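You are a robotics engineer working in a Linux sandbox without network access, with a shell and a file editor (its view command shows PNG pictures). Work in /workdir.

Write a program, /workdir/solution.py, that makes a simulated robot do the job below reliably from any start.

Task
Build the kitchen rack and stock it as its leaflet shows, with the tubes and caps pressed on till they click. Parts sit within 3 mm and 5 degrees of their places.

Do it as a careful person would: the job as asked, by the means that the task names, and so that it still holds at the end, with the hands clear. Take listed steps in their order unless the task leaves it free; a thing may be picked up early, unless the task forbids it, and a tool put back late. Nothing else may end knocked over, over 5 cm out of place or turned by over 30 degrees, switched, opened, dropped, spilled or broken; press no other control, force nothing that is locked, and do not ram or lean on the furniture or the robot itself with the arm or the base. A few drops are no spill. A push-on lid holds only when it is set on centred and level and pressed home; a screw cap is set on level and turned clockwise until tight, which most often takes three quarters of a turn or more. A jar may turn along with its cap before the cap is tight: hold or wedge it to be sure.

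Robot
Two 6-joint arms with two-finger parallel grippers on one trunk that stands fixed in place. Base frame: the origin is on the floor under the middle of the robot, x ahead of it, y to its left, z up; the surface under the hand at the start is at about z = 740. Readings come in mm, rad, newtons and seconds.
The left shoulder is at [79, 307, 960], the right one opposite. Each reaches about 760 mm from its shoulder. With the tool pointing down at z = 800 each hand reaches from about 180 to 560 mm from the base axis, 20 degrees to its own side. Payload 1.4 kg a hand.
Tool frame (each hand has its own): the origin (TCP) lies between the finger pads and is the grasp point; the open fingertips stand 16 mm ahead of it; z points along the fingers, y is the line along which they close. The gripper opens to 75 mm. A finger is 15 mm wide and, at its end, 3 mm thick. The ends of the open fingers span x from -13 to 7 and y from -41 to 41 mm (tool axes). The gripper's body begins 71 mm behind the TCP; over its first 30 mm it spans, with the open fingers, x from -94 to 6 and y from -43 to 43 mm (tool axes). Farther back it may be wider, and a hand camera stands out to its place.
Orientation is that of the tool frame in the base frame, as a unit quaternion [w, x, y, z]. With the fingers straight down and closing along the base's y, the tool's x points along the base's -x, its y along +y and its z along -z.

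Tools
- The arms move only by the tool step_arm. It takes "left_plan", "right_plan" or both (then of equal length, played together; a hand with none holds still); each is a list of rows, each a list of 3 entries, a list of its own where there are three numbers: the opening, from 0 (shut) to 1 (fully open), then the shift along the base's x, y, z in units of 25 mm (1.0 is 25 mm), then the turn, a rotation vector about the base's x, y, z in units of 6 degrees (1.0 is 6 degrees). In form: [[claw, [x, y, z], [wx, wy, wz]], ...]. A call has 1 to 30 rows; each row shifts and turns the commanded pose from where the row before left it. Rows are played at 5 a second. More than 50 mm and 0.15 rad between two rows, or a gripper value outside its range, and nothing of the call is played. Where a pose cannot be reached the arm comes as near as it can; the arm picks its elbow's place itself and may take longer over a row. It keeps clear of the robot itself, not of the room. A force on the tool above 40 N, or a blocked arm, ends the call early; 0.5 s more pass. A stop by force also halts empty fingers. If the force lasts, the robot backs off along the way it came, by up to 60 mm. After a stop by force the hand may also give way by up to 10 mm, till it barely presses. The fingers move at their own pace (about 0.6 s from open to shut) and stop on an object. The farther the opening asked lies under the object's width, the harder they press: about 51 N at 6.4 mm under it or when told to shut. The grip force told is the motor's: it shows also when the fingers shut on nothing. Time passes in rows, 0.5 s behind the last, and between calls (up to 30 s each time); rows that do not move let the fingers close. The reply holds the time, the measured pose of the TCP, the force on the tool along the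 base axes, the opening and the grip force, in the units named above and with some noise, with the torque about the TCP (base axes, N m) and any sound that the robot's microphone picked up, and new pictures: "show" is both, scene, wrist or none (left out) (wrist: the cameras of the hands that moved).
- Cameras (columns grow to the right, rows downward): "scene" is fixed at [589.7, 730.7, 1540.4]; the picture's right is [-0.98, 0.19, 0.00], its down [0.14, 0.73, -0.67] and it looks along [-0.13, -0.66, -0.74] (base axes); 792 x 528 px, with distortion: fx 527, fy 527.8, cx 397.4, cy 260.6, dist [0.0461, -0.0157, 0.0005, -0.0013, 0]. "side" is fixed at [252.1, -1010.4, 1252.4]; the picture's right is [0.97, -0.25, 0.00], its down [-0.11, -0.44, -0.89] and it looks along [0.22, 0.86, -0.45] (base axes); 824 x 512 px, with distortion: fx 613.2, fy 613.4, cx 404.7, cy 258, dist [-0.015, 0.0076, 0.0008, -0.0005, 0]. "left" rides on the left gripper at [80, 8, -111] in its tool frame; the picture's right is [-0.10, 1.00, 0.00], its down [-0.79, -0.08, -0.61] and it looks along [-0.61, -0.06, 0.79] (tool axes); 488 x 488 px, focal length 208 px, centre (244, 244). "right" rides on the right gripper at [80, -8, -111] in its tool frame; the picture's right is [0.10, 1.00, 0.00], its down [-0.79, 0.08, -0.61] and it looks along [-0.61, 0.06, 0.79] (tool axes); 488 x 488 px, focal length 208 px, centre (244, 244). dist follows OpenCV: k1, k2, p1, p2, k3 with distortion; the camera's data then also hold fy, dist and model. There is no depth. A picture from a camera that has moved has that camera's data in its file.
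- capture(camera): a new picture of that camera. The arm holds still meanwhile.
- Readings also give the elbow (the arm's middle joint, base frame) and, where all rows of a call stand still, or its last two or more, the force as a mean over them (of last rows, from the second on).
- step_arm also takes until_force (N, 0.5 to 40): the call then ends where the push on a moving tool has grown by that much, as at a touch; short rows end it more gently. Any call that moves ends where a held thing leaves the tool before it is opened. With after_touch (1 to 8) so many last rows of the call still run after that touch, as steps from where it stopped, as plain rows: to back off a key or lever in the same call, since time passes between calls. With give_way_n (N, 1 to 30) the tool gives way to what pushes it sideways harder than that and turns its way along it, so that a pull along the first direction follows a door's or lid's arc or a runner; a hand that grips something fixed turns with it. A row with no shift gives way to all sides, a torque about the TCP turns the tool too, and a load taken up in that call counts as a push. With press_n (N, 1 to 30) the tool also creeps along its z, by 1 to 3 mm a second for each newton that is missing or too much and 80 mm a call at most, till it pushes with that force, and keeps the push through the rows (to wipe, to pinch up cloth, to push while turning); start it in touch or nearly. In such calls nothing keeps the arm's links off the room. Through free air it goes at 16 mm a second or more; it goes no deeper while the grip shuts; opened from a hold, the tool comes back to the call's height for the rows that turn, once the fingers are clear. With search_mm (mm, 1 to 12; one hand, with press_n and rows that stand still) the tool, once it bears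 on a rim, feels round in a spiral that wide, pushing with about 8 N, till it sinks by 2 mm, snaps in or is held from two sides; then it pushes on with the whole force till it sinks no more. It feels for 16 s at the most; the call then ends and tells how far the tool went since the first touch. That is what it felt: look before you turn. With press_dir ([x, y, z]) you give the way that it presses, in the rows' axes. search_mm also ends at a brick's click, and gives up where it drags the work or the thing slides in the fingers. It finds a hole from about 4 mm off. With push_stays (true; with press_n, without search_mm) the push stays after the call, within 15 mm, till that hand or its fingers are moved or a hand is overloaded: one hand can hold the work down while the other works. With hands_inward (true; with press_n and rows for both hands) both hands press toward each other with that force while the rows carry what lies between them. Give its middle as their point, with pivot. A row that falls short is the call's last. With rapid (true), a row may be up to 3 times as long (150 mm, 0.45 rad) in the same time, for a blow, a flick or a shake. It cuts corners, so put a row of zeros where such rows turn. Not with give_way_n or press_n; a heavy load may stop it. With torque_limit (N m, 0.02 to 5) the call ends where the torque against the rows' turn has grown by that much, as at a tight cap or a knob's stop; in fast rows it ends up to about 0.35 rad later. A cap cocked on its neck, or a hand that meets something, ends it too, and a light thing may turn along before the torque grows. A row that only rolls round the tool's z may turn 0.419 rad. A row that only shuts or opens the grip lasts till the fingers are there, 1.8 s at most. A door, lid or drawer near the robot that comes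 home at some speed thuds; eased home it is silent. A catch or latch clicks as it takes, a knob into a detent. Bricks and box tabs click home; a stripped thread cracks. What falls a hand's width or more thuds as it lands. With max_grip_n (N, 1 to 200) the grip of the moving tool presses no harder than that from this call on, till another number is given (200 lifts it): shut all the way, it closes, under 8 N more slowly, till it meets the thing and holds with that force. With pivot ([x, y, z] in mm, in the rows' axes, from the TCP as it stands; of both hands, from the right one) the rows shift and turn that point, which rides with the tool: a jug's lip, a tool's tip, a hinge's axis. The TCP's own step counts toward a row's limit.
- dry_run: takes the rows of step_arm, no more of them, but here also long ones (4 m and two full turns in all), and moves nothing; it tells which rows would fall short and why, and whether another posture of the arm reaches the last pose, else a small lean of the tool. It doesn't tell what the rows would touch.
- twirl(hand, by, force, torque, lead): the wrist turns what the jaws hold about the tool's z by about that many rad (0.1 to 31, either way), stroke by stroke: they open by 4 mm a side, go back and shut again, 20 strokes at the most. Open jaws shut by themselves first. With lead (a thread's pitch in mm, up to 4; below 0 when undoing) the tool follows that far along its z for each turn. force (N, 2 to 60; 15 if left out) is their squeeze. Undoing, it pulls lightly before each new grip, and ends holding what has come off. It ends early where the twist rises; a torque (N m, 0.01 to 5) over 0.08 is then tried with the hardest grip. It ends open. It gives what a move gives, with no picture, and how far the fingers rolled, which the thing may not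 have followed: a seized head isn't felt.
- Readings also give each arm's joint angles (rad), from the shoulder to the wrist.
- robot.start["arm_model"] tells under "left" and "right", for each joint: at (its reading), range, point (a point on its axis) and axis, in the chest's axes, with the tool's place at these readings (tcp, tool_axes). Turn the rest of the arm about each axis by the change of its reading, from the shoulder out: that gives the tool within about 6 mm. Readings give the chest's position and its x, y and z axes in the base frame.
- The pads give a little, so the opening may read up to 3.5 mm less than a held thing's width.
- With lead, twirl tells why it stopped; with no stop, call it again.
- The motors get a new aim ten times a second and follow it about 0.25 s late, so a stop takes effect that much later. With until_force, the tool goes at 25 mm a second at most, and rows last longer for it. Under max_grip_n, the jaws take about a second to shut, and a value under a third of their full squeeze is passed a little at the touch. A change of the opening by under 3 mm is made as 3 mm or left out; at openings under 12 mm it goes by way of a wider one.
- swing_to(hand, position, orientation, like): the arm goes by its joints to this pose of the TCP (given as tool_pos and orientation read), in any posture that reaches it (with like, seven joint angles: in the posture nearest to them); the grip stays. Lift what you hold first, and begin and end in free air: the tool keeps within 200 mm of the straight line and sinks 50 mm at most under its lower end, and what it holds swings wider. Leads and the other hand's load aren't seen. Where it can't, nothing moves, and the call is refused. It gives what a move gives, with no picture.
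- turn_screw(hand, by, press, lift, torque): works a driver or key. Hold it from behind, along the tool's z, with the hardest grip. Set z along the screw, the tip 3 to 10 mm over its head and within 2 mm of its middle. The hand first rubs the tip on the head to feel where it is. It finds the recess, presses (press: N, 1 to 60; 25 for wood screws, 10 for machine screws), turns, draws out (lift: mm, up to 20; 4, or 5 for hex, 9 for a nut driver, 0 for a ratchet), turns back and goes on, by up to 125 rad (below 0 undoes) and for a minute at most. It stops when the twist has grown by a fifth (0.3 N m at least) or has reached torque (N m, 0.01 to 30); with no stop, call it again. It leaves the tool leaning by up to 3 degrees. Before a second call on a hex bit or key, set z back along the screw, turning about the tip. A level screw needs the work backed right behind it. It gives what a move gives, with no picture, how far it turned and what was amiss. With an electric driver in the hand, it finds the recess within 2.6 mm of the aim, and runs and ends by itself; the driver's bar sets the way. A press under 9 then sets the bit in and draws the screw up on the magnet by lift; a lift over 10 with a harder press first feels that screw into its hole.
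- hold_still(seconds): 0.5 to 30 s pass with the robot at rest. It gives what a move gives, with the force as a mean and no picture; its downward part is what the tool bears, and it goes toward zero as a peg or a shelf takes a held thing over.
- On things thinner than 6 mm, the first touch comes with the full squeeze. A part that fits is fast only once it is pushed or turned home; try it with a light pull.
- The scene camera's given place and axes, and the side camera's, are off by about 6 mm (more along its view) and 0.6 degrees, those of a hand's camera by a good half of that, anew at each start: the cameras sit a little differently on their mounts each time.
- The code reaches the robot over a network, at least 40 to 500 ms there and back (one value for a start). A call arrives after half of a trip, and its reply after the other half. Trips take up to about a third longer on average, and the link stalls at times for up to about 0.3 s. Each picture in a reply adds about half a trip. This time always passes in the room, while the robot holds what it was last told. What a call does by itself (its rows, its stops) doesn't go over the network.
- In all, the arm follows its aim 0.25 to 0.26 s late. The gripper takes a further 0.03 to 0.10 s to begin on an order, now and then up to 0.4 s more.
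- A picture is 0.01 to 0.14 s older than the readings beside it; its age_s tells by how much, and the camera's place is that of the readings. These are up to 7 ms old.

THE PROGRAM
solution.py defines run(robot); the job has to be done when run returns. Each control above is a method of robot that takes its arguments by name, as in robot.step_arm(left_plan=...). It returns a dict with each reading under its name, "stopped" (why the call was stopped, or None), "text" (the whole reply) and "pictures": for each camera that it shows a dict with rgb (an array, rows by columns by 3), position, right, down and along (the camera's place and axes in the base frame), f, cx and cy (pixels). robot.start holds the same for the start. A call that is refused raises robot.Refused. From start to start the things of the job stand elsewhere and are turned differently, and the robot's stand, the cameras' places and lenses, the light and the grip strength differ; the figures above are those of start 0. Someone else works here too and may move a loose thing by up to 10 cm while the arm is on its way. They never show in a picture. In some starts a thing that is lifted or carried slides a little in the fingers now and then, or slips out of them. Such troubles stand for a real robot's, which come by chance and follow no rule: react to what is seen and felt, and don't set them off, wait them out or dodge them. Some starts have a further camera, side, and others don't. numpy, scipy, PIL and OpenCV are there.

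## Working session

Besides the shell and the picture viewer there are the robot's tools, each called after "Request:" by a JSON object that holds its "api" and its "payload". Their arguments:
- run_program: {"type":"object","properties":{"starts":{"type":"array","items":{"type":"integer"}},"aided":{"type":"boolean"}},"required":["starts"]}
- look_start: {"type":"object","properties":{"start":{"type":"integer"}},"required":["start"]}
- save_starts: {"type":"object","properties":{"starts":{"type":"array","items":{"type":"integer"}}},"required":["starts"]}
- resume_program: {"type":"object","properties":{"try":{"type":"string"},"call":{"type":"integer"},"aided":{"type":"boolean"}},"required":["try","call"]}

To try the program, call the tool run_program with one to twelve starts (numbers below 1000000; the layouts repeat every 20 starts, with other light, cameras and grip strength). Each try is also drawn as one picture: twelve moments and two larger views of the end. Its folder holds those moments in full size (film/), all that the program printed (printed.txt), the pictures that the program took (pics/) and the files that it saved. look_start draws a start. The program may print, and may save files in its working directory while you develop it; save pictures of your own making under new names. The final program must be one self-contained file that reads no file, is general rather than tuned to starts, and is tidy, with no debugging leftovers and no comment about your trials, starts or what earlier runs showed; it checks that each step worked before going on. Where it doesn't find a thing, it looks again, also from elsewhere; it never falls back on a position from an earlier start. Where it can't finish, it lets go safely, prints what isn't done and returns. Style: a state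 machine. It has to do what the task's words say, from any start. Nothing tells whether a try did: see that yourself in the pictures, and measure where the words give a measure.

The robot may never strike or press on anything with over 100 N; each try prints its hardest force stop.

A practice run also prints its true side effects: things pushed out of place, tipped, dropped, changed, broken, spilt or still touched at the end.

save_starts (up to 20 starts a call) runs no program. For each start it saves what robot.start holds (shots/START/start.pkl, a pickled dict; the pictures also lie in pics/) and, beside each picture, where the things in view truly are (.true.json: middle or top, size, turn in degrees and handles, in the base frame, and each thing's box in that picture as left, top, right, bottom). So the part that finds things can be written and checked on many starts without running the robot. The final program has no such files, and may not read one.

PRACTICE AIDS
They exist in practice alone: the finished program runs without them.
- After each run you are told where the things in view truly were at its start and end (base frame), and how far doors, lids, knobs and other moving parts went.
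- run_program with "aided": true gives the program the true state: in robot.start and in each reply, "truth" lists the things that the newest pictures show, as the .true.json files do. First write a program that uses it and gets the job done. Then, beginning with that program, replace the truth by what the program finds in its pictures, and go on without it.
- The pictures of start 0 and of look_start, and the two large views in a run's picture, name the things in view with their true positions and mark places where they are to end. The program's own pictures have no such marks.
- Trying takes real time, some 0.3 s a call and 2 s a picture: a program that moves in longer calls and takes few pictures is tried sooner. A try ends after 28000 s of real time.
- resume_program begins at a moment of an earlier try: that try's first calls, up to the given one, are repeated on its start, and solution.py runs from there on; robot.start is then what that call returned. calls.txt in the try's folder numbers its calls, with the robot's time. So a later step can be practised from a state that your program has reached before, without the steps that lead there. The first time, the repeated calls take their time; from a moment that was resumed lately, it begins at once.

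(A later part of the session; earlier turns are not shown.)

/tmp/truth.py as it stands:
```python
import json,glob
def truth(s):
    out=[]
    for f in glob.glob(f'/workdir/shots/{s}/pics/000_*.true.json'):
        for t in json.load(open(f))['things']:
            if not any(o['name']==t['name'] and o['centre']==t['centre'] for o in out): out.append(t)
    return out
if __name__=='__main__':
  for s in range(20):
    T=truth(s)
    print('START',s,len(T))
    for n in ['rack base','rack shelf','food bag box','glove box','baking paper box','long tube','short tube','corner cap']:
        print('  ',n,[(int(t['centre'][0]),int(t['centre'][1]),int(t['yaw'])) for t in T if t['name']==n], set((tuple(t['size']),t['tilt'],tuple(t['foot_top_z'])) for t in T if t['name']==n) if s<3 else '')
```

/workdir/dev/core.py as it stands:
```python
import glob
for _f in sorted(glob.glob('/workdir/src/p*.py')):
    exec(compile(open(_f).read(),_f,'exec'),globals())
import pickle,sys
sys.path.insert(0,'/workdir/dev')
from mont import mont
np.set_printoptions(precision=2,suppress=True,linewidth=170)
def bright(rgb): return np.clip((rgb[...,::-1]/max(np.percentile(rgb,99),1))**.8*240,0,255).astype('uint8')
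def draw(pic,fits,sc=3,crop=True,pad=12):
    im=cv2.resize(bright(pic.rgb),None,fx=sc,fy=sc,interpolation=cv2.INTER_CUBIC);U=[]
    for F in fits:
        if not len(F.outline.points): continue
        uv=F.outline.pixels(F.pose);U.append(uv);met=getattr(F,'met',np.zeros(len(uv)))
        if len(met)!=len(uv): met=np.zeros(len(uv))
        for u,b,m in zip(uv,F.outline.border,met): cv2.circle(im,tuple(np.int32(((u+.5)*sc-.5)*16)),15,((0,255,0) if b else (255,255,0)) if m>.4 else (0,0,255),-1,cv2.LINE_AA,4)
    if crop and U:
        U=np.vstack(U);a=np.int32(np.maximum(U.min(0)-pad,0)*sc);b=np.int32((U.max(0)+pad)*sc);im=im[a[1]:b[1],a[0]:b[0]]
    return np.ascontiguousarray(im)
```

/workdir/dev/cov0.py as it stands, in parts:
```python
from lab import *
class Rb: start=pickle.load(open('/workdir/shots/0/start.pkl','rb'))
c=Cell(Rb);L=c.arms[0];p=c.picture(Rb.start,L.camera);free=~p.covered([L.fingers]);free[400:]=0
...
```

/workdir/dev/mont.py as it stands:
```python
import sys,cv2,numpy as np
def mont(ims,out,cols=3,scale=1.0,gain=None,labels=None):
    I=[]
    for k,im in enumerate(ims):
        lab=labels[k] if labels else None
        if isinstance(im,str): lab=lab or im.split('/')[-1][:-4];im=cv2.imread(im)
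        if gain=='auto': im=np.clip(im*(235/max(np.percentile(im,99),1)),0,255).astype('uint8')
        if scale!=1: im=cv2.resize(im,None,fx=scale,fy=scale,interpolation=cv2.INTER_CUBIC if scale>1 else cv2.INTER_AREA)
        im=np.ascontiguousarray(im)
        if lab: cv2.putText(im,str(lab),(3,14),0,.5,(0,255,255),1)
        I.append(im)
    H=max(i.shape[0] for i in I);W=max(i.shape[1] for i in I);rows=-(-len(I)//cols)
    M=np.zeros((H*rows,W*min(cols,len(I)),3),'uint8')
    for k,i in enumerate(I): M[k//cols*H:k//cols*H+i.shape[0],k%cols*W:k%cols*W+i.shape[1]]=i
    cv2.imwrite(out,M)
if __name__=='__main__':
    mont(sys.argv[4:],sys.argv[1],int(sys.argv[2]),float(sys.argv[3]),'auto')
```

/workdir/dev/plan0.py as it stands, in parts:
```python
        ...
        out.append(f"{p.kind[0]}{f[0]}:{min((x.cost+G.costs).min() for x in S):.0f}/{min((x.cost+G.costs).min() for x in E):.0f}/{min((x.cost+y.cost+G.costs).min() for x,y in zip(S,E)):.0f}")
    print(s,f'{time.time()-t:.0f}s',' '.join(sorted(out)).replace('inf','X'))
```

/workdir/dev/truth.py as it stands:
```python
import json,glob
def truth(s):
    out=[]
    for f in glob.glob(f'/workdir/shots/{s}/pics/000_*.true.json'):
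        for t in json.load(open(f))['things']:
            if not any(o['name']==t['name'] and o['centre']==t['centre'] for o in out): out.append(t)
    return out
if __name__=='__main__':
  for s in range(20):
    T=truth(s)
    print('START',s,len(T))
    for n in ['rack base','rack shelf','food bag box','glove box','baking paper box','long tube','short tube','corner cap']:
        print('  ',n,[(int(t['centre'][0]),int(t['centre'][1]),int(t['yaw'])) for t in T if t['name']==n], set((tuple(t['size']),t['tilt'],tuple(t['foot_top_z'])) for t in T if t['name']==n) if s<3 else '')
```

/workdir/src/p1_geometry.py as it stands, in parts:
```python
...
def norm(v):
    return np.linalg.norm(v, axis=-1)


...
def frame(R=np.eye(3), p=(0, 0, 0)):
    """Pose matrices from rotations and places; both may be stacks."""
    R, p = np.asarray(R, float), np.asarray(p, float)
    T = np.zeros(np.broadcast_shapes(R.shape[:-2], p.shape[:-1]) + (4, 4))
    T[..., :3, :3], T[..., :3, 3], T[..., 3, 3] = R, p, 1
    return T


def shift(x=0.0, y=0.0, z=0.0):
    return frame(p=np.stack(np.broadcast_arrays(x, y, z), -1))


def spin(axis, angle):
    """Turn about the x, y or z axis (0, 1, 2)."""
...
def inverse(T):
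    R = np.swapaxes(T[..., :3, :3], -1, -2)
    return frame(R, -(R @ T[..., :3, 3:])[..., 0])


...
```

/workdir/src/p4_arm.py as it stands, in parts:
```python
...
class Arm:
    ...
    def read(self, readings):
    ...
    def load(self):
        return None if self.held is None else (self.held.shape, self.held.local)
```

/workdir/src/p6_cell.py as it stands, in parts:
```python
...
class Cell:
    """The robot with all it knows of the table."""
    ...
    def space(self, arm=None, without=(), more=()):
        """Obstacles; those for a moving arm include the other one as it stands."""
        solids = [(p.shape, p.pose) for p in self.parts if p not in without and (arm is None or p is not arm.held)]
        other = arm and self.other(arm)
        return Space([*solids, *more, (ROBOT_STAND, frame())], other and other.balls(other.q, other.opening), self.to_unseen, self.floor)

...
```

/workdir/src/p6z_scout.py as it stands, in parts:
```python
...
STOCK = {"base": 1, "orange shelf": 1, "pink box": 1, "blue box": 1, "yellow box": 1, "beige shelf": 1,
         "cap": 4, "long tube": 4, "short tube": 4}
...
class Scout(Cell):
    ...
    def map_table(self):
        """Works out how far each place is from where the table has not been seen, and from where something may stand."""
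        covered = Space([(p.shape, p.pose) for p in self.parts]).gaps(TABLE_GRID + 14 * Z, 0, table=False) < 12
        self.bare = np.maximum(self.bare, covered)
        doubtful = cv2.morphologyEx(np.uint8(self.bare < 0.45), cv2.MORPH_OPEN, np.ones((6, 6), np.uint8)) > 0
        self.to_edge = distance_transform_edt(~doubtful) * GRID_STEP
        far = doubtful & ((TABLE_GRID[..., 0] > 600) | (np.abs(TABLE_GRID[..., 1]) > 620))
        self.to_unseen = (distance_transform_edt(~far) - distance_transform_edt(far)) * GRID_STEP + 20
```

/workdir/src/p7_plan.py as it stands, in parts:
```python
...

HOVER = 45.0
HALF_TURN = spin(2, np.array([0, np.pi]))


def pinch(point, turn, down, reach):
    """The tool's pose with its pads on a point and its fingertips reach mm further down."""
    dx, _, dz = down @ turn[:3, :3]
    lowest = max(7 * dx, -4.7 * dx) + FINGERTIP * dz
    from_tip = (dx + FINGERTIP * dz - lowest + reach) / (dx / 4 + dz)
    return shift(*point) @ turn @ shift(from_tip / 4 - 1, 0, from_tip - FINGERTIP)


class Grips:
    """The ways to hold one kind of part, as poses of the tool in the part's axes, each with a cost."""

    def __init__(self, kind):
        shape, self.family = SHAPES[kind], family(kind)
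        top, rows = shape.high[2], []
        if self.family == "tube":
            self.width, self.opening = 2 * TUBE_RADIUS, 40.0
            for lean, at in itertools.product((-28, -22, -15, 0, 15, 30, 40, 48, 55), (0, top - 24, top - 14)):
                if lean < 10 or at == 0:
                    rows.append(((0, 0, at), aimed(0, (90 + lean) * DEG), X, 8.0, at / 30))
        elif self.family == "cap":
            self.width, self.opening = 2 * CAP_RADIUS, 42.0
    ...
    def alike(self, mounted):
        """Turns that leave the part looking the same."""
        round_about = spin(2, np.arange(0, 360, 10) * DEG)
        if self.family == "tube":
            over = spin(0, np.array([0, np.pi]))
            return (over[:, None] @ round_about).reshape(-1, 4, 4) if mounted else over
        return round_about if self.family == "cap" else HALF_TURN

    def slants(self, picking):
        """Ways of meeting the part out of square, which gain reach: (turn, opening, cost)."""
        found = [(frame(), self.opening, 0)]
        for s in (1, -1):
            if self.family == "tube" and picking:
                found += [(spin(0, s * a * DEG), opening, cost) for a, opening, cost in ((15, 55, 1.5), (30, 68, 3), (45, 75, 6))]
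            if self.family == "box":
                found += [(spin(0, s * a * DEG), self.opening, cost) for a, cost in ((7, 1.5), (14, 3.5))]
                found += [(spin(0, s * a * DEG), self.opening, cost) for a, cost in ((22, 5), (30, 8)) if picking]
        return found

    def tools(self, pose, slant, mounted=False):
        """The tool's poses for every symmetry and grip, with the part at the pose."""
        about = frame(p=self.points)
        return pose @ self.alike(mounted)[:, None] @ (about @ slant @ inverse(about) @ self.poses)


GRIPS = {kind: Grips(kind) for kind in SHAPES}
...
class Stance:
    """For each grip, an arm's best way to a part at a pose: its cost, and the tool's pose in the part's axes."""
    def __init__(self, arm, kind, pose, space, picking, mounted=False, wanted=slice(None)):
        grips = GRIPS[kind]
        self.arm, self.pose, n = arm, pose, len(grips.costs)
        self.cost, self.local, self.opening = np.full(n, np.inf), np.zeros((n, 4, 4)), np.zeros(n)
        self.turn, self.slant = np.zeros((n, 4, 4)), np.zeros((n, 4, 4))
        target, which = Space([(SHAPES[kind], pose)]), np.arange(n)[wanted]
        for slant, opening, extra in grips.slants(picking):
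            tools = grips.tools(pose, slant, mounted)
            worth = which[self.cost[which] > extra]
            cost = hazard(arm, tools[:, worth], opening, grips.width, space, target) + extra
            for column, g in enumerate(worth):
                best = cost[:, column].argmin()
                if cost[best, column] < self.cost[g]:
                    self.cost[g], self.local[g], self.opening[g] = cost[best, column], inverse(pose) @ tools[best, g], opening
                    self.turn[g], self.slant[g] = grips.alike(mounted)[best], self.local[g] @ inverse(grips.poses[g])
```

Request:
{"api": "run_program", "payload": {"starts": [8,10,15,16]}}

```text
start 8: the program ran to its end; ended at 72 s after 28 calls; force stops 0; side effects: none; picture: runs/020_start8/film.png
truly, at the start (base frame, mm): rack base middle [522.0, 2.0, 757.0], turned -88.0 degrees; rack shelf middle [767.0, 319.0, 762.0], turned 0.0 degrees; rack shelf middle [682.0, -367.0, 762.0], turned 91.0 degrees; food bag box middle [460.0, 177.0, 765.0], turned 176.0 degrees; glove box middle [490.0, -200.0, 758.0], turned -24.0 degrees; baking paper box middle [668.0, 132.0, 760.0], turned 75.0 degrees; long tube middle [619.0, 382.0, 751.0], turned 138.0 degrees; short tube middle [304.0, 136.0, 751.0], turned -109.0 degrees; corner cap middle [445.0, 380.0, 750.0], turned 59.0 degrees; long tube middle [491.0, 314.0, 751.0], turned -120.0 degrees; short tube middle [366.0, -97.0, 751.0], turned -76.0 degrees; corner cap middle [359.0, 61.0, 750.0], turned 94.0 degrees; long tube middle [516.0, 466.0, 751.0], turned 30.0 degrees; short tube middle [412.0, -304.0, 751.0], turned -58.0 degrees; corner cap middle [563.0, 243.0, 750.0], turned 119.0 degrees; long tube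 middle [278.0, 225.0, 751.0], turned 121.0 degrees
truly, at the end (base frame, mm): rack base middle [522.0, 2.0, 757.0], turned -88.0 degrees; rack shelf middle [767.0, 319.0, 762.0], turned 0.0 degrees; rack shelf middle [682.0, -367.0, 762.0], turned 91.0 degrees; food bag box middle [460.0, 177.0, 765.0], turned 176.0 degrees; glove box middle [490.0, -200.0, 758.0], turned -24.0 degrees; baking paper box middle [668.0, 132.0, 760.0], turned 75.0 degrees; long tube middle [619.0, 382.0, 751.0], turned 138.0 degrees; short tube middle [304.0, 136.0, 751.0], turned -109.0 degrees; corner cap middle [445.0, 380.0, 750.0], turned 59.0 degrees; long tube middle [491.0, 314.0, 751.0], turned -120.0 degrees; short tube middle [366.0, -97.0, 751.0], turned -76.0 degrees; corner cap middle [359.0, 61.0, 750.0], turned 94.0 degrees; long tube middle [516.0, 466.0, 751.0], turned 30.0 degrees; short tube middle [412.0, -304.0, 751.0], turned -58.0 degrees; corner cap middle [563.0, 243.0, 750.0], turned 119.0 degrees; long tube middle [278.0, 225.0, 751.0], turned 121.0 degrees
[ WARN:0@57.843] global loadsave.cpp:1063 imwrite_ Unsupported depth image for selected encoder is fallbacked to CV_8U.

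start 10: the program ran to its end; ended at 90 s after 39 calls; force stops 0; side effects: none; picture: runs/020_start10/film.png
truly, at the start (base frame, mm): rack base middle [534.0, 130.0, 757.0], turned -89.0 degrees; rack shelf middle [660.0, 418.0, 762.0], turned -92.0 degrees; rack shelf middle [745.0, -266.0, 762.0], turned 82.0 degrees; food bag box middle [510.0, 507.0, 765.0], turned -72.0 degrees; glove box middle [261.0, -85.0, 758.0], turned -71.0 degrees; baking paper box middle [691.0, 110.0, 760.0], turned -77.0 degrees; long tube middle [406.0, 180.0, 751.0], turned 15.0 degrees; short tube middle [590.0, -61.0, 751.0], turned -145.0 degrees; corner cap middle [360.0, 65.0, 750.0], turned -151.0 degrees; long tube middle [378.0, 388.0, 751.0], turned 126.0 degrees; short tube middle [480.0, -299.0, 751.0], turned 83.0 degrees; corner cap middle [334.0, 197.0, 750.0], turned 101.0 degrees; long tube middle [380.0, 532.0, 751.0], turned 61.0 degrees; short tube middle [446.0, -36.0, 751.0], turned -109.0 degrees; corner cap middle [672.0, 248.0, 750.0], turned 111.0 degrees; long tube middle [479.0, 320.0, 751.0], turned -31.0 degrees
truly, at the end (base frame, mm): rack base middle [534.0, 130.0, 757.0], turned -89.0 degrees; rack shelf middle [660.0, 418.0, 762.0], turned -92.0 degrees; rack shelf middle [745.0, -266.0, 762.0], turned 82.0 degrees; food bag box middle [510.0, 507.0, 765.0], turned -72.0 degrees; glove box middle [261.0, -85.0, 758.0], turned -71.0 degrees; baking paper box middle [691.0, 110.0, 760.0], turned -77.0 degrees; long tube middle [406.0, 180.0, 751.0], turned 15.0 degrees; short tube middle [590.0, -61.0, 751.0], turned -145.0 degrees; corner cap middle [360.0, 65.0, 750.0], turned -151.0 degrees; long tube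 middle [378.0, 388.0, 751.0], turned 126.0 degrees; short tube middle [480.0, -299.0, 751.0], turned 83.0 degrees; corner cap middle [334.0, 197.0, 750.0], turned 101.0 degrees; long tube middle [380.0, 532.0, 751.0], turned 61.0 degrees; short tube middle [446.0, -36.0, 751.0], turned -109.0 degrees; corner cap middle [672.0, 248.0, 750.0], turned 111.0 degrees; long tube middle [479.0, 320.0, 751.0], turned -31.0 degrees
[ WARN:0@70.524] global loadsave.cpp:1063 imwrite_ Unsupported depth image for selected encoder is fallbacked to CV_8U.

start 15: the program ran to its end; ended at 54 s after 21 calls; force stops 0; side effects: none; picture: runs/020_start15/film.png
truly, at the start (base frame, mm): rack base middle [551.0, -40.0, 757.0], turned -90.0 degrees; rack shelf middle [686.0, 338.0, 762.0], turned -70.0 degrees; rack shelf middle [788.0, -370.0, 762.0], turned 8.0 degrees; food bag box middle [435.0, 382.0, 765.0], turned 48.0 degrees; glove box middle [523.0, -231.0, 758.0], turned 15.0 degrees; baking paper box middle [691.0, -95.0, 760.0], turned -92.0 degrees; long tube middle [484.0, 190.0, 751.0], turned 150.0 degrees; short tube middle [261.0, -142.0, 751.0], turned -51.0 degrees; corner cap middle [558.0, 115.0, 750.0], turned -165.0 degrees; long tube middle [237.0, 97.0, 751.0], turned 21.0 degrees; short tube middle [404.0, -119.0, 751.0], turned 15.0 degrees; corner cap middle [281.0, -55.0, 750.0], turned 106.0 degrees; long tube middle [335.0, 31.0, 751.0], turned 167.0 degrees; short tube middle [399.0, -350.0, 751.0], turned 104.0 degrees; corner cap middle [453.0, 115.0, 750.0], turned -143.0 degrees; long tube middle [402.0, 122.0, 751.0], turned 5.0 degrees
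truly, at the end (base frame, mm): rack base middle [551.0, -40.0, 757.0], turned -90.0 degrees; rack shelf middle [686.0, 338.0, 762.0], turned -70.0 degrees; rack shelf middle [788.0, -370.0, 762.0], turned 8.0 degrees; food bag box middle [435.0, 382.0, 765.0], turned 48.0 degrees; glove box middle [523.0, -231.0, 758.0], turned 15.0 degrees; baking paper box middle [691.0, -95.0, 760.0], turned -92.0 degrees; long tube middle [484.0, 190.0, 751.0], turned 150.0 degrees; short tube middle [261.0, -142.0, 751.0], turned -51.0 degrees; corner cap middle [558.0, 115.0, 750.0], turned -165.0 degrees; long tube middle [237.0, 97.0, 751.0], turned 21.0 degrees; short tube middle [404.0, -119.0, 751.0], turned 15.0 degrees; corner cap middle [281.0, -55.0, 750.0], turned 106.0 degrees; long tube middle [335.0, 31.0, 751.0], turned 167.0 degrees; short tube middle [399.0, -350.0, 751.0], turned 104.0 degrees; corner cap middle [453.0, 115.0, 750.0], turned -143.0 degrees; long tube middle [402.0, 122.0, 751.0], turned 5.0 degrees
[ WARN:0@43.502] global loadsave.cpp:1063 imwrite_ Unsupported depth image for selected encoder is fallbacked to CV_8U.

start 16: the program ran to its end; ended at 64 s after 28 calls; force stops 0; side effects: none; picture: runs/020_start16/film.png
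truly, at the start (base frame, mm): rack base middle [546.0, 22.0, 757.0], turned -87.0 degrees; rack shelf middle [685.0, 382.0, 762.0], turned -116.0 degrees; rack shelf middle [738.0, -385.0, 762.0], turned -4.0 degrees; food bag box middle [507.0, 313.0, 765.0], turned -80.0 degrees; glove box middle [498.0, -411.0, 758.0], turned -180.0 degrees; baking paper box middle [684.0, -7.0, 760.0], turned -85.0 degrees; long tube middle [302.0, 114.0, 751.0], turned 126.0 degrees; short tube middle [259.0, -170.0, 751.0], turned 9.0 degrees; corner cap middle [425.0, 338.0, 750.0], turned -91.0 degrees; long tube middle [334.0, 404.0, 751.0], turned -63.0 degrees; short tube middle [330.0, 7.0, 751.0], turned 138.0 degrees; corner cap middle [403.0, 113.0, 750.0], turned 152.0 degrees; long tube middle [693.0, 186.0, 751.0], turned -17.0 degrees; short tube middle [402.0, -196.0, 751.0], turned -158.0 degrees; corner cap middle [391.0, -79.0, 750.0], turned -171.0 degrees; long tube middle [297.0, 185.0, 751.0], turned 85.0 degrees
truly, at the end (base frame, mm): rack base middle [546.0, 22.0, 757.0], turned -87.0 degrees; rack shelf middle [685.0, 382.0, 762.0], turned -116.0 degrees; rack shelf middle [738.0, -385.0, 762.0], turned -4.0 degrees; food bag box middle [507.0, 313.0, 765.0], turned -80.0 degrees; glove box middle [498.0, -411.0, 758.0], turned -180.0 degrees; baking paper box middle [684.0, -7.0, 760.0], turned -85.0 degrees; long tube middle [302.0, 114.0, 751.0], turned 126.0 degrees; short tube middle [259.0, -170.0, 751.0], turned 9.0 degrees; corner cap middle [425.0, 338.0, 750.0], turned -91.0 degrees; long tube middle [334.0, 404.0, 751.0], turned -63.0 degrees; short tube middle [330.0, 7.0, 751.0], turned 138.0 degrees; corner cap middle [403.0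, 113.0, 750.0], turned 152.0 degrees; long tube middle [693.0, 186.0, 751.0], turned -17.0 degrees; short tube middle [402.0, -196.0, 751.0], turned -158.0 degrees; corner cap middle [391.0, -79.0, 750.0], turned -171.0 degrees; long tube middle [297.0, 185.0, 751.0], turned 85.0 degrees
[ WARN:0@53.603] global loadsave.cpp:1063 imwrite_ Unsupported depth image for selected encoder is fallbacked to CV_8U.
```

```bash
cd /workdir/runs; for s in 8 10 15 16; do grep RESULT 020_start$s/log.txt; tail -n +8 020_start$s/log.txt | grep -v RES | cut -c1-120 | head -8; done; python ../dev/mont.py /tmp/v.png 1 2 020_start{8,10,15,16}/bare.png
```

```text
RESULT 12 71.9 [] off [ 8. -4.] 0.4; long tube d9 n3 l1.5; long tube d7 n3 l1.5; short tube d6 n3 l-1.5; med 4.3; extra cap [ 491. -359.] n3 l0.0; extra short tube [ 284. -378.] n2 l-1.4
8 42.1 right [ 260. -191. 1089.] [ 0.66  0.3  -0.69] ['short t']
9 47.6 right [ 367. -272. 1013.] [-0.    0.07 -1.  ] ['short t']
10 59.0 left [ 210.  133. 1028.] [ 0.48 -0.33 -0.81] ['short t']
11 67.7 right [ 327. -318. 1030.] [ 0.3  -0.1  -0.95] ['short t']
12 71.9 right [ 215. -312. 1014.] [ 0.63 -0.1  -0.77] []
RESULT 15 89.8 [] off [-7.  3.] 0.9; pink box d6 n2 l0.0; med 3.5; extra cap [281. 247.] n3 l0.0; extra short tube [ 405. -337.] n2 l-1.5
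8 40.5 right [ 256. -197. 1093.] [ 0.66  0.3  -0.69] ['cap', 'long tu']
9 48.4 left [ 332.  333. 1025.] [ 0.02  0.04 -1.  ] ['long tu']
10 55.5 left [ 371.  328. 1023.] [ 0.66 -0.   -0.75] ['long tu']
11 63.1 left [ 492.  367. 1036.] [-0.06 -0.52 -0.85] ['long tu']
12 71.0 left [ 286.  582. 1021.] [ 0.62 -0.16 -0.77] ['long tu']
13 77.1 left [ 381.  377. 1023.] [ 0.58  0.03 -0.81] ['long tu']
14 83.1 left [ 325.  443. 1023.] [ 0.47  0.43 -0.77] ['long tu']
15 89.8 left [ 471.  228. 1020.] [ 0.01  0.68 -0.73] []
RESULT 9 53.5 [] off [9. 2.] 1.1; orange shelf d7 n3 l0.0; med 3.7; extra cap [382. -48.] n3 l0.0; extra short tube [ 630. -408.] n3 l-1.5
8 44.1 right [ 252. -201. 1088.] [ 0.66  0.28 -0.69] ['long tu']
9 53.5 left [ 395.  118. 1027.] [ 0.17 -0.09 -0.98] []
RESULT 13 63.6 [] off [-1.  1.] 0.8; short tube d7 n3 l-1.5; short tube d6 n2 l-1.5; med 3.6; extra cap [380. 167.] n3 l0.0; extra short tube [ 411. -322.] n3 l-0.9
8 42.3 right [ 256. -194. 1093.] [ 0.66  0.3  -0.69] ['short t']
9 46.5 right [ 278. -156. 1032.] [ 0.33  0.23 -0.92] ['short t']
10 51.7 right [ 331. -305. 1017.] [ 0.66  0.05 -0.75] ['short t']
11 57.9 right [ 462. -259. 1029.] [-0.1   0.26 -0.96] ['short t']
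12 60.7 right [ 479. -245. 1024.] [-0.12  0.26 -0.96] ['short t']
13 63.6 right [ 485. -241. 1022.] [-0.16  0.26 -0.95] []
```

View /tmp/v.png

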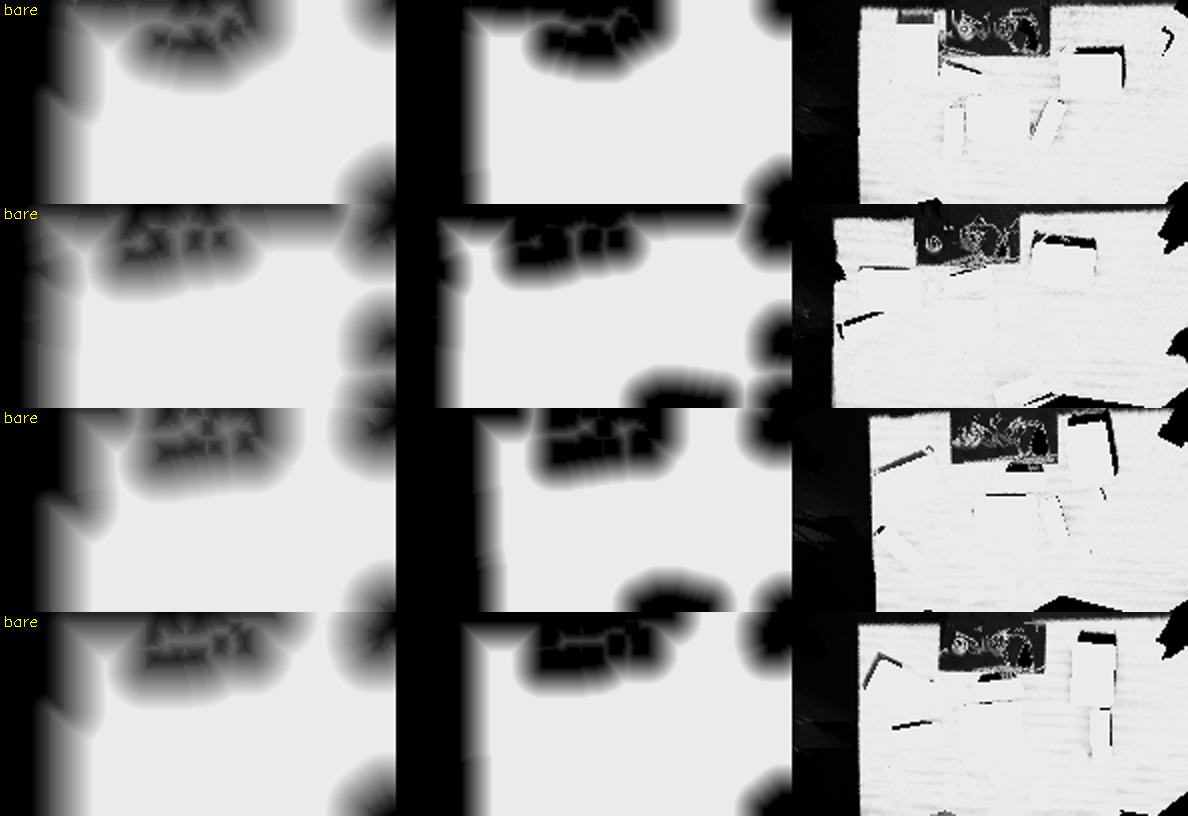

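```bash
cd /workdir; python - <<'E'
p='src/p6z_scout.py';s=open(p).read()
s=s.replace("doubtful = cv2.morphologyEx(np.uint8(self.bare < 0.45), cv2.MORPH_OPEN, np.ones((6, 6), np.uint8)) > 0","doubtful = cv2.morphologyEx(cv2.medianBlur(np.uint8(self.bare < 0.6), 5), cv2.MORPH_OPEN, np.ones((7, 7), np.uint8)) > 0").replace("> 620))","> 680))")
open(p,'w').write(s)
p='src/p7_plan.py';s=open(p).read()
old=s[s.index('    def slants(self'):s.index('    def tools(self')]
new='''    def slants(self, picking):
        """Ways to meet the part, as (turn, opening, cost); a tube met out of square turns into line as the fingers shut."""
        found = [(frame(), self.opening, 0)]
        if self.family in ("tube", "cap"):
            found.append((frame(), self.width + 9, 2))
        if self.family == "tube" and picking:
            found += [(spin(0, s * a * DEG), opening, cost) for a, opening, cost in ((15, 55, 2), (30, 68, 4), (45, 75, 8)) for s in (1, -1)]
        return found

'''
s=s.replace(old,new)
s=s.replace('''        self.turn, self.slant = np.zeros((n, 4, 4)), np.zeros((n, 4, 4))
''','')
s=s.replace('''                    self.turn[g], self.slant[g] = grips.alike(mounted)[best], self.local[g] @ inverse(grips.poses[g])
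''','')
s=s.replace("round_about = spin(2, np.arange(0, 360, 10) * DEG)","round_about = spin(2, np.arange(0, 360, 12) * DEG)")
s=s.replace('''HOVER = 45.0
''','''HOVER = 45.0

# The leaflet: each step's part, the tray that it goes on, and its places there.
STEPS = [("long tube", "base", PEGS + 60.5 * Z), ("blue box", "base", [TRAY_FLOOR * Z]), ("beige shelf", "base", [103 * Z]),
         ("short tube", "beige shelf", PEGS + 48 * Z), ("pink box", "beige shelf", [TRAY_FLOOR * Z]),
         ("orange shelf", "beige shelf", [78 * Z]), ("cap", "orange shelf", PEGS + TRAY_RIM * Z),
         ("yellow box", "orange shelf", [TRAY_FLOOR * Z])]


def rack_at(site):
    """For each step, the poses that its parts have in a rack whose base has this pose."""
    poses = {"base": [site]}
    for kind, tray, places in STEPS:
        poses[kind] = [poses[tray][0] @ shift(*place) for place in places]
    return poses


def rack_before(site, kind):
    """The solids that stand while a part of this kind is fetched."""
    poses = rack_at(site)
    built = list(poses)[:list(poses).index(kind) + (STOCK[kind] > 1)]
    return [(SHAPES[k], pose) for k in built for pose in poses[k]]

''')
open(p,'w').write(s)
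E
cat > dev/site0.py <<'E'
from lab import *
class R: start=pickle.load(open(f'/workdir/shots/0/start.pkl','rb'))
c=Cell(R);L=c.arms[0];yaw=int(sys.argv[1])
for x,y in itertools.product((360,420,480,540),(-100,0,100)):
    site=shift(x,y,743)@spin(2,yaw*DEG);P=rack_at(site);out=[];t=time.time()
    for kind,poses in P.items():
        G=GRIPS[kind];o=[]
        for pose in poses:
            sp=c.space(more=[(s,q) for s,q in rack_before(site,kind) if norm(q[:3,3]-pose[:3,3])>1])
            E=Stance(L,kind,pose,sp,False,SHAPES[kind].radius<60);o.append(f'{(E.cost+G.costs).min():.0f}'.replace('inf','X'))
        out.append(kind[:2]+':'+','.join(o))
    print(yaw,x,y,*out,f'{time.time()-t:.0f}s',flush=True)
E
cd dev; export OMP_NUM_THREADS=1 OPENBLAS_NUM_THREADS=1; (python site0.py 90 >/tmp/a; python site0.py 60 >>/tmp/a) & (python site0.py 0 >/tmp/b; python site0.py 120 >>/tmp/b); wait; cat /tmp/a /tmp/b
```

```text
90 360 -100 ba:0 lo:0,0,0,0 bl:0 be:0 sh:0,0,0,0 pi:1 or:0 ca:2,2,2,2 ye:0 1s
90 360 0 ba:0 lo:0,0,0,0 bl:0 be:0 sh:0,0,0,0 pi:1 or:0 ca:2,2,2,2 ye:0 1s
90 360 100 ba:0 lo:0,0,0,0 bl:0 be:0 sh:0,0,0,0 pi:1 or:0 ca:2,2,2,2 ye:0 1s
90 420 -100 ba:0 lo:0,0,0,0 bl:0 be:0 sh:0,0,0,0 pi:1 or:0 ca:2,2,3,2 ye:1 1s
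90 420 0 ba:0 lo:0,0,0,0 bl:0 be:0 sh:0,0,0,0 pi:1 or:0 ca:2,2,2,2 ye:0 1s
90 420 100 ba:0 lo:0,0,0,0 bl:0 be:0 sh:0,0,0,0 pi:1 or:0 ca:2,2,2,2 ye:0 1s
90 480 -100 ba:0 lo:0,0,0,0 bl:0 be:0 sh:0,0,1,0 pi:1 or:0 ca:2,2,X,2 ye:1 1s
90 480 0 ba:0 lo:0,0,0,0 bl:0 be:0 sh:0,0,0,0 pi:1 or:0 ca:2,2,2,2 ye:1 1s
90 480 100 ba:0 lo:0,0,0,0 bl:0 be:0 sh:0,0,0,0 pi:1 or:0 ca:2,2,2,2 ye:1 1s
90 540 -100 ba:0 lo:0,0,1,0 bl:2 be:0 sh:0,0,6,0 pi:3 or:0 ca:2,3,X,2 ye:X 0s
90 540 0 ba:0 lo:0,0,0,0 bl:1 be:0 sh:0,0,0,0 pi:1 or:0 ca:2,2,6,2 ye:2 1s
90 540 100 ba:0 lo:0,0,0,0 bl:0 be:0 sh:0,0,0,0 pi:1 or:0 ca:2,2,2,2 ye:2 1s
60 360 -100 ba:0 lo:0,0,0,0 bl:0 be:0 sh:0,0,0,0 pi:1 or:0 ca:2,2,2,2 ye:1 1s
60 360 0 ba:0 lo:0,0,0,0 bl:0 be:0 sh:0,0,0,0 pi:1 or:0 ca:2,2,2,2 ye:1 1s
60 360 100 ba:0 lo:0,0,0,0 bl:0 be:0 sh:0,0,0,0 pi:1 or:0 ca:2,2,2,2 ye:0 1s
60 420 -100 ba:0 lo:0,0,0,0 bl:1 be:0 sh:0,0,0,0 pi:3 or:0 ca:2,2,2,2 ye:X 1s
60 420 0 ba:0 lo:0,0,0,0 bl:0 be:0 sh:0,0,0,0 pi:1 or:0 ca:2,2,2,2 ye:X 1s
60 420 100 ba:0 lo:0,0,0,0 bl:0 be:0 sh:0,0,0,0 pi:1 or:0 ca:2,2,2,2 ye:4 1s
60 480 -100 ba:0 lo:0,0,0,0 bl:X be:0 sh:0,0,1,0 pi:X or:1 ca:2,2,4,2 ye:X 0s
60 480 0 ba:0 lo:0,0,0,0 bl:2 be:0 sh:0,0,0,0 pi:X or:1 ca:2,2,2,2 ye:X 1s
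60 480 100 ba:0 lo:0,0,0,0 bl:0 be:0 sh:0,0,0,0 pi:1 or:0 ca:2,2,2,2 ye:X 1s
60 540 -100 ba:1 lo:0,0,1,1 bl:X be:1 sh:0,0,2,0 pi:X or:1 ca:2,2,X,6 ye:X 0s
60 540 0 ba:0 lo:0,0,0,0 bl:X be:1 sh:0,0,0,0 pi:X or:1 ca:2,2,2,2 ye:X 0s
60 540 100 ba:0 lo:0,0,0,0 bl:2 be:0 sh:0,0,0,0 pi:X or:1 ca:2,2,2,2 ye:X 1s
0 360 -100 ba:0 lo:0,0,0,0 bl:0 be:0 sh:0,0,0,0 pi:1 or:0 ca:2,2,2,2 ye:1 1s
0 360 0 ba:0 lo:0,0,0,0 bl:0 be:0 sh:0,0,0,0 pi:1 or:0 ca:2,2,2,2 ye:0 1s
0 360 100 ba:0 lo:0,0,0,0 bl:0 be:0 sh:0,0,0,0 pi:1 or:0 ca:2,2,2,2 ye:0 1s
0 420 -100 ba:0 lo:0,0,0,0 bl:0 be:0 sh:0,0,0,0 pi:1 or:0 ca:2,2,2,3 ye:1 1s
0 420 0 ba:0 lo:0,0,0,0 bl:0 be:0 sh:0,0,0,0 pi:1 or:0 ca:2,2,2,2 ye:0 1s
0 420 100 ba:0 lo:0,0,0,0 bl:0 be:0 sh:0,0,0,0 pi:1 or:0 ca:2,2,2,2 ye:0 1s
0 480 -100 ba:0 lo:0,0,0,0 bl:0 be:0 sh:0,0,0,1 pi:1 or:0 ca:2,2,2,X ye:1 1s
0 480 0 ba:0 lo:0,0,0,0 bl:0 be:0 sh:0,0,0,0 pi:1 or:0 ca:2,2,2,2 ye:1 1s
0 480 100 ba:0 lo:0,0,0,0 bl:0 be:0 sh:0,0,0,0 pi:1 or:0 ca:2,2,2,2 ye:0 1s
0 540 -100 ba:0 lo:0,0,0,2 bl:1 be:0 sh:0,0,0,6 pi:1 or:0 ca:6,2,2,X ye:2 0s
0 540 0 ba:0 lo:0,0,0,0 bl:0 be:0 sh:0,0,0,0 pi:1 or:0 ca:2,2,2,X ye:1 1s
0 540 100 ba:0 lo:0,0,0,0 bl:0 be:0 sh:0,0,0,0 pi:1 or:0 ca:2,2,2,2 ye:0 1s
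120 360 -100 ba:0 lo:0,0,0,0 bl:0 be:0 sh:0,0,0,0 pi:1 or:0 ca:2,2,2,2 ye:0 1s
120 360 0 ba:0 lo:0,0,0,0 bl:0 be:0 sh:0,0,0,0 pi:1 or:0 ca:2,2,2,2 ye:0 1s
120 360 100 ba:0 lo:0,0,0,0 bl:0 be:0 sh:0,0,0,0 pi:1 or:0 ca:2,2,2,2 ye:0 1s
120 420 -100 ba:0 lo:0,0,0,0 bl:0 be:0 sh:0,0,0,0 pi:1 or:0 ca:2,2,2,2 ye:1 1s
120 420 0 ba:0 lo:0,0,0,0 bl:0 be:0 sh:0,0,0,0 pi:1 or:0 ca:2,2,2,2 ye:0 1s
120 420 100 ba:0 lo:0,0,0,0 bl:0 be:0 sh:0,0,0,0 pi:1 or:0 ca:2,2,2,2 ye:0 1s
120 480 -100 ba:0 lo:0,0,0,0 bl:0 be:0 sh:0,0,1,0 pi:1 or:0 ca:2,5,X,2 ye:1 1s
120 480 0 ba:0 lo:0,0,0,0 bl:0 be:0 sh:0,0,0,0 pi:1 or:0 ca:2,2,2,2 ye:0 1s
120 480 100 ba:0 lo:0,0,0,0 bl:0 be:0 sh:0,0,0,0 pi:1 or:0 ca:2,2,2,2 ye:0 1s
120 540 -100 ba:0 lo:0,0,1,0 bl:0 be:0 sh:0,0,6,0 pi:1 or:0 ca:2,X,X,2 ye:1 0s
120 540 0 ba:0 lo:0,0,0,0 bl:0 be:0 sh:0,0,0,0 pi:1 or:0 ca:2,2,X,2 ye:1 1s
120 540 100 ba:0 lo:0,0,0,0 bl:0 be:0 sh:0,0,0,0 pi:1 or:0 ca:2,2,2,2 ye:1 1s
```

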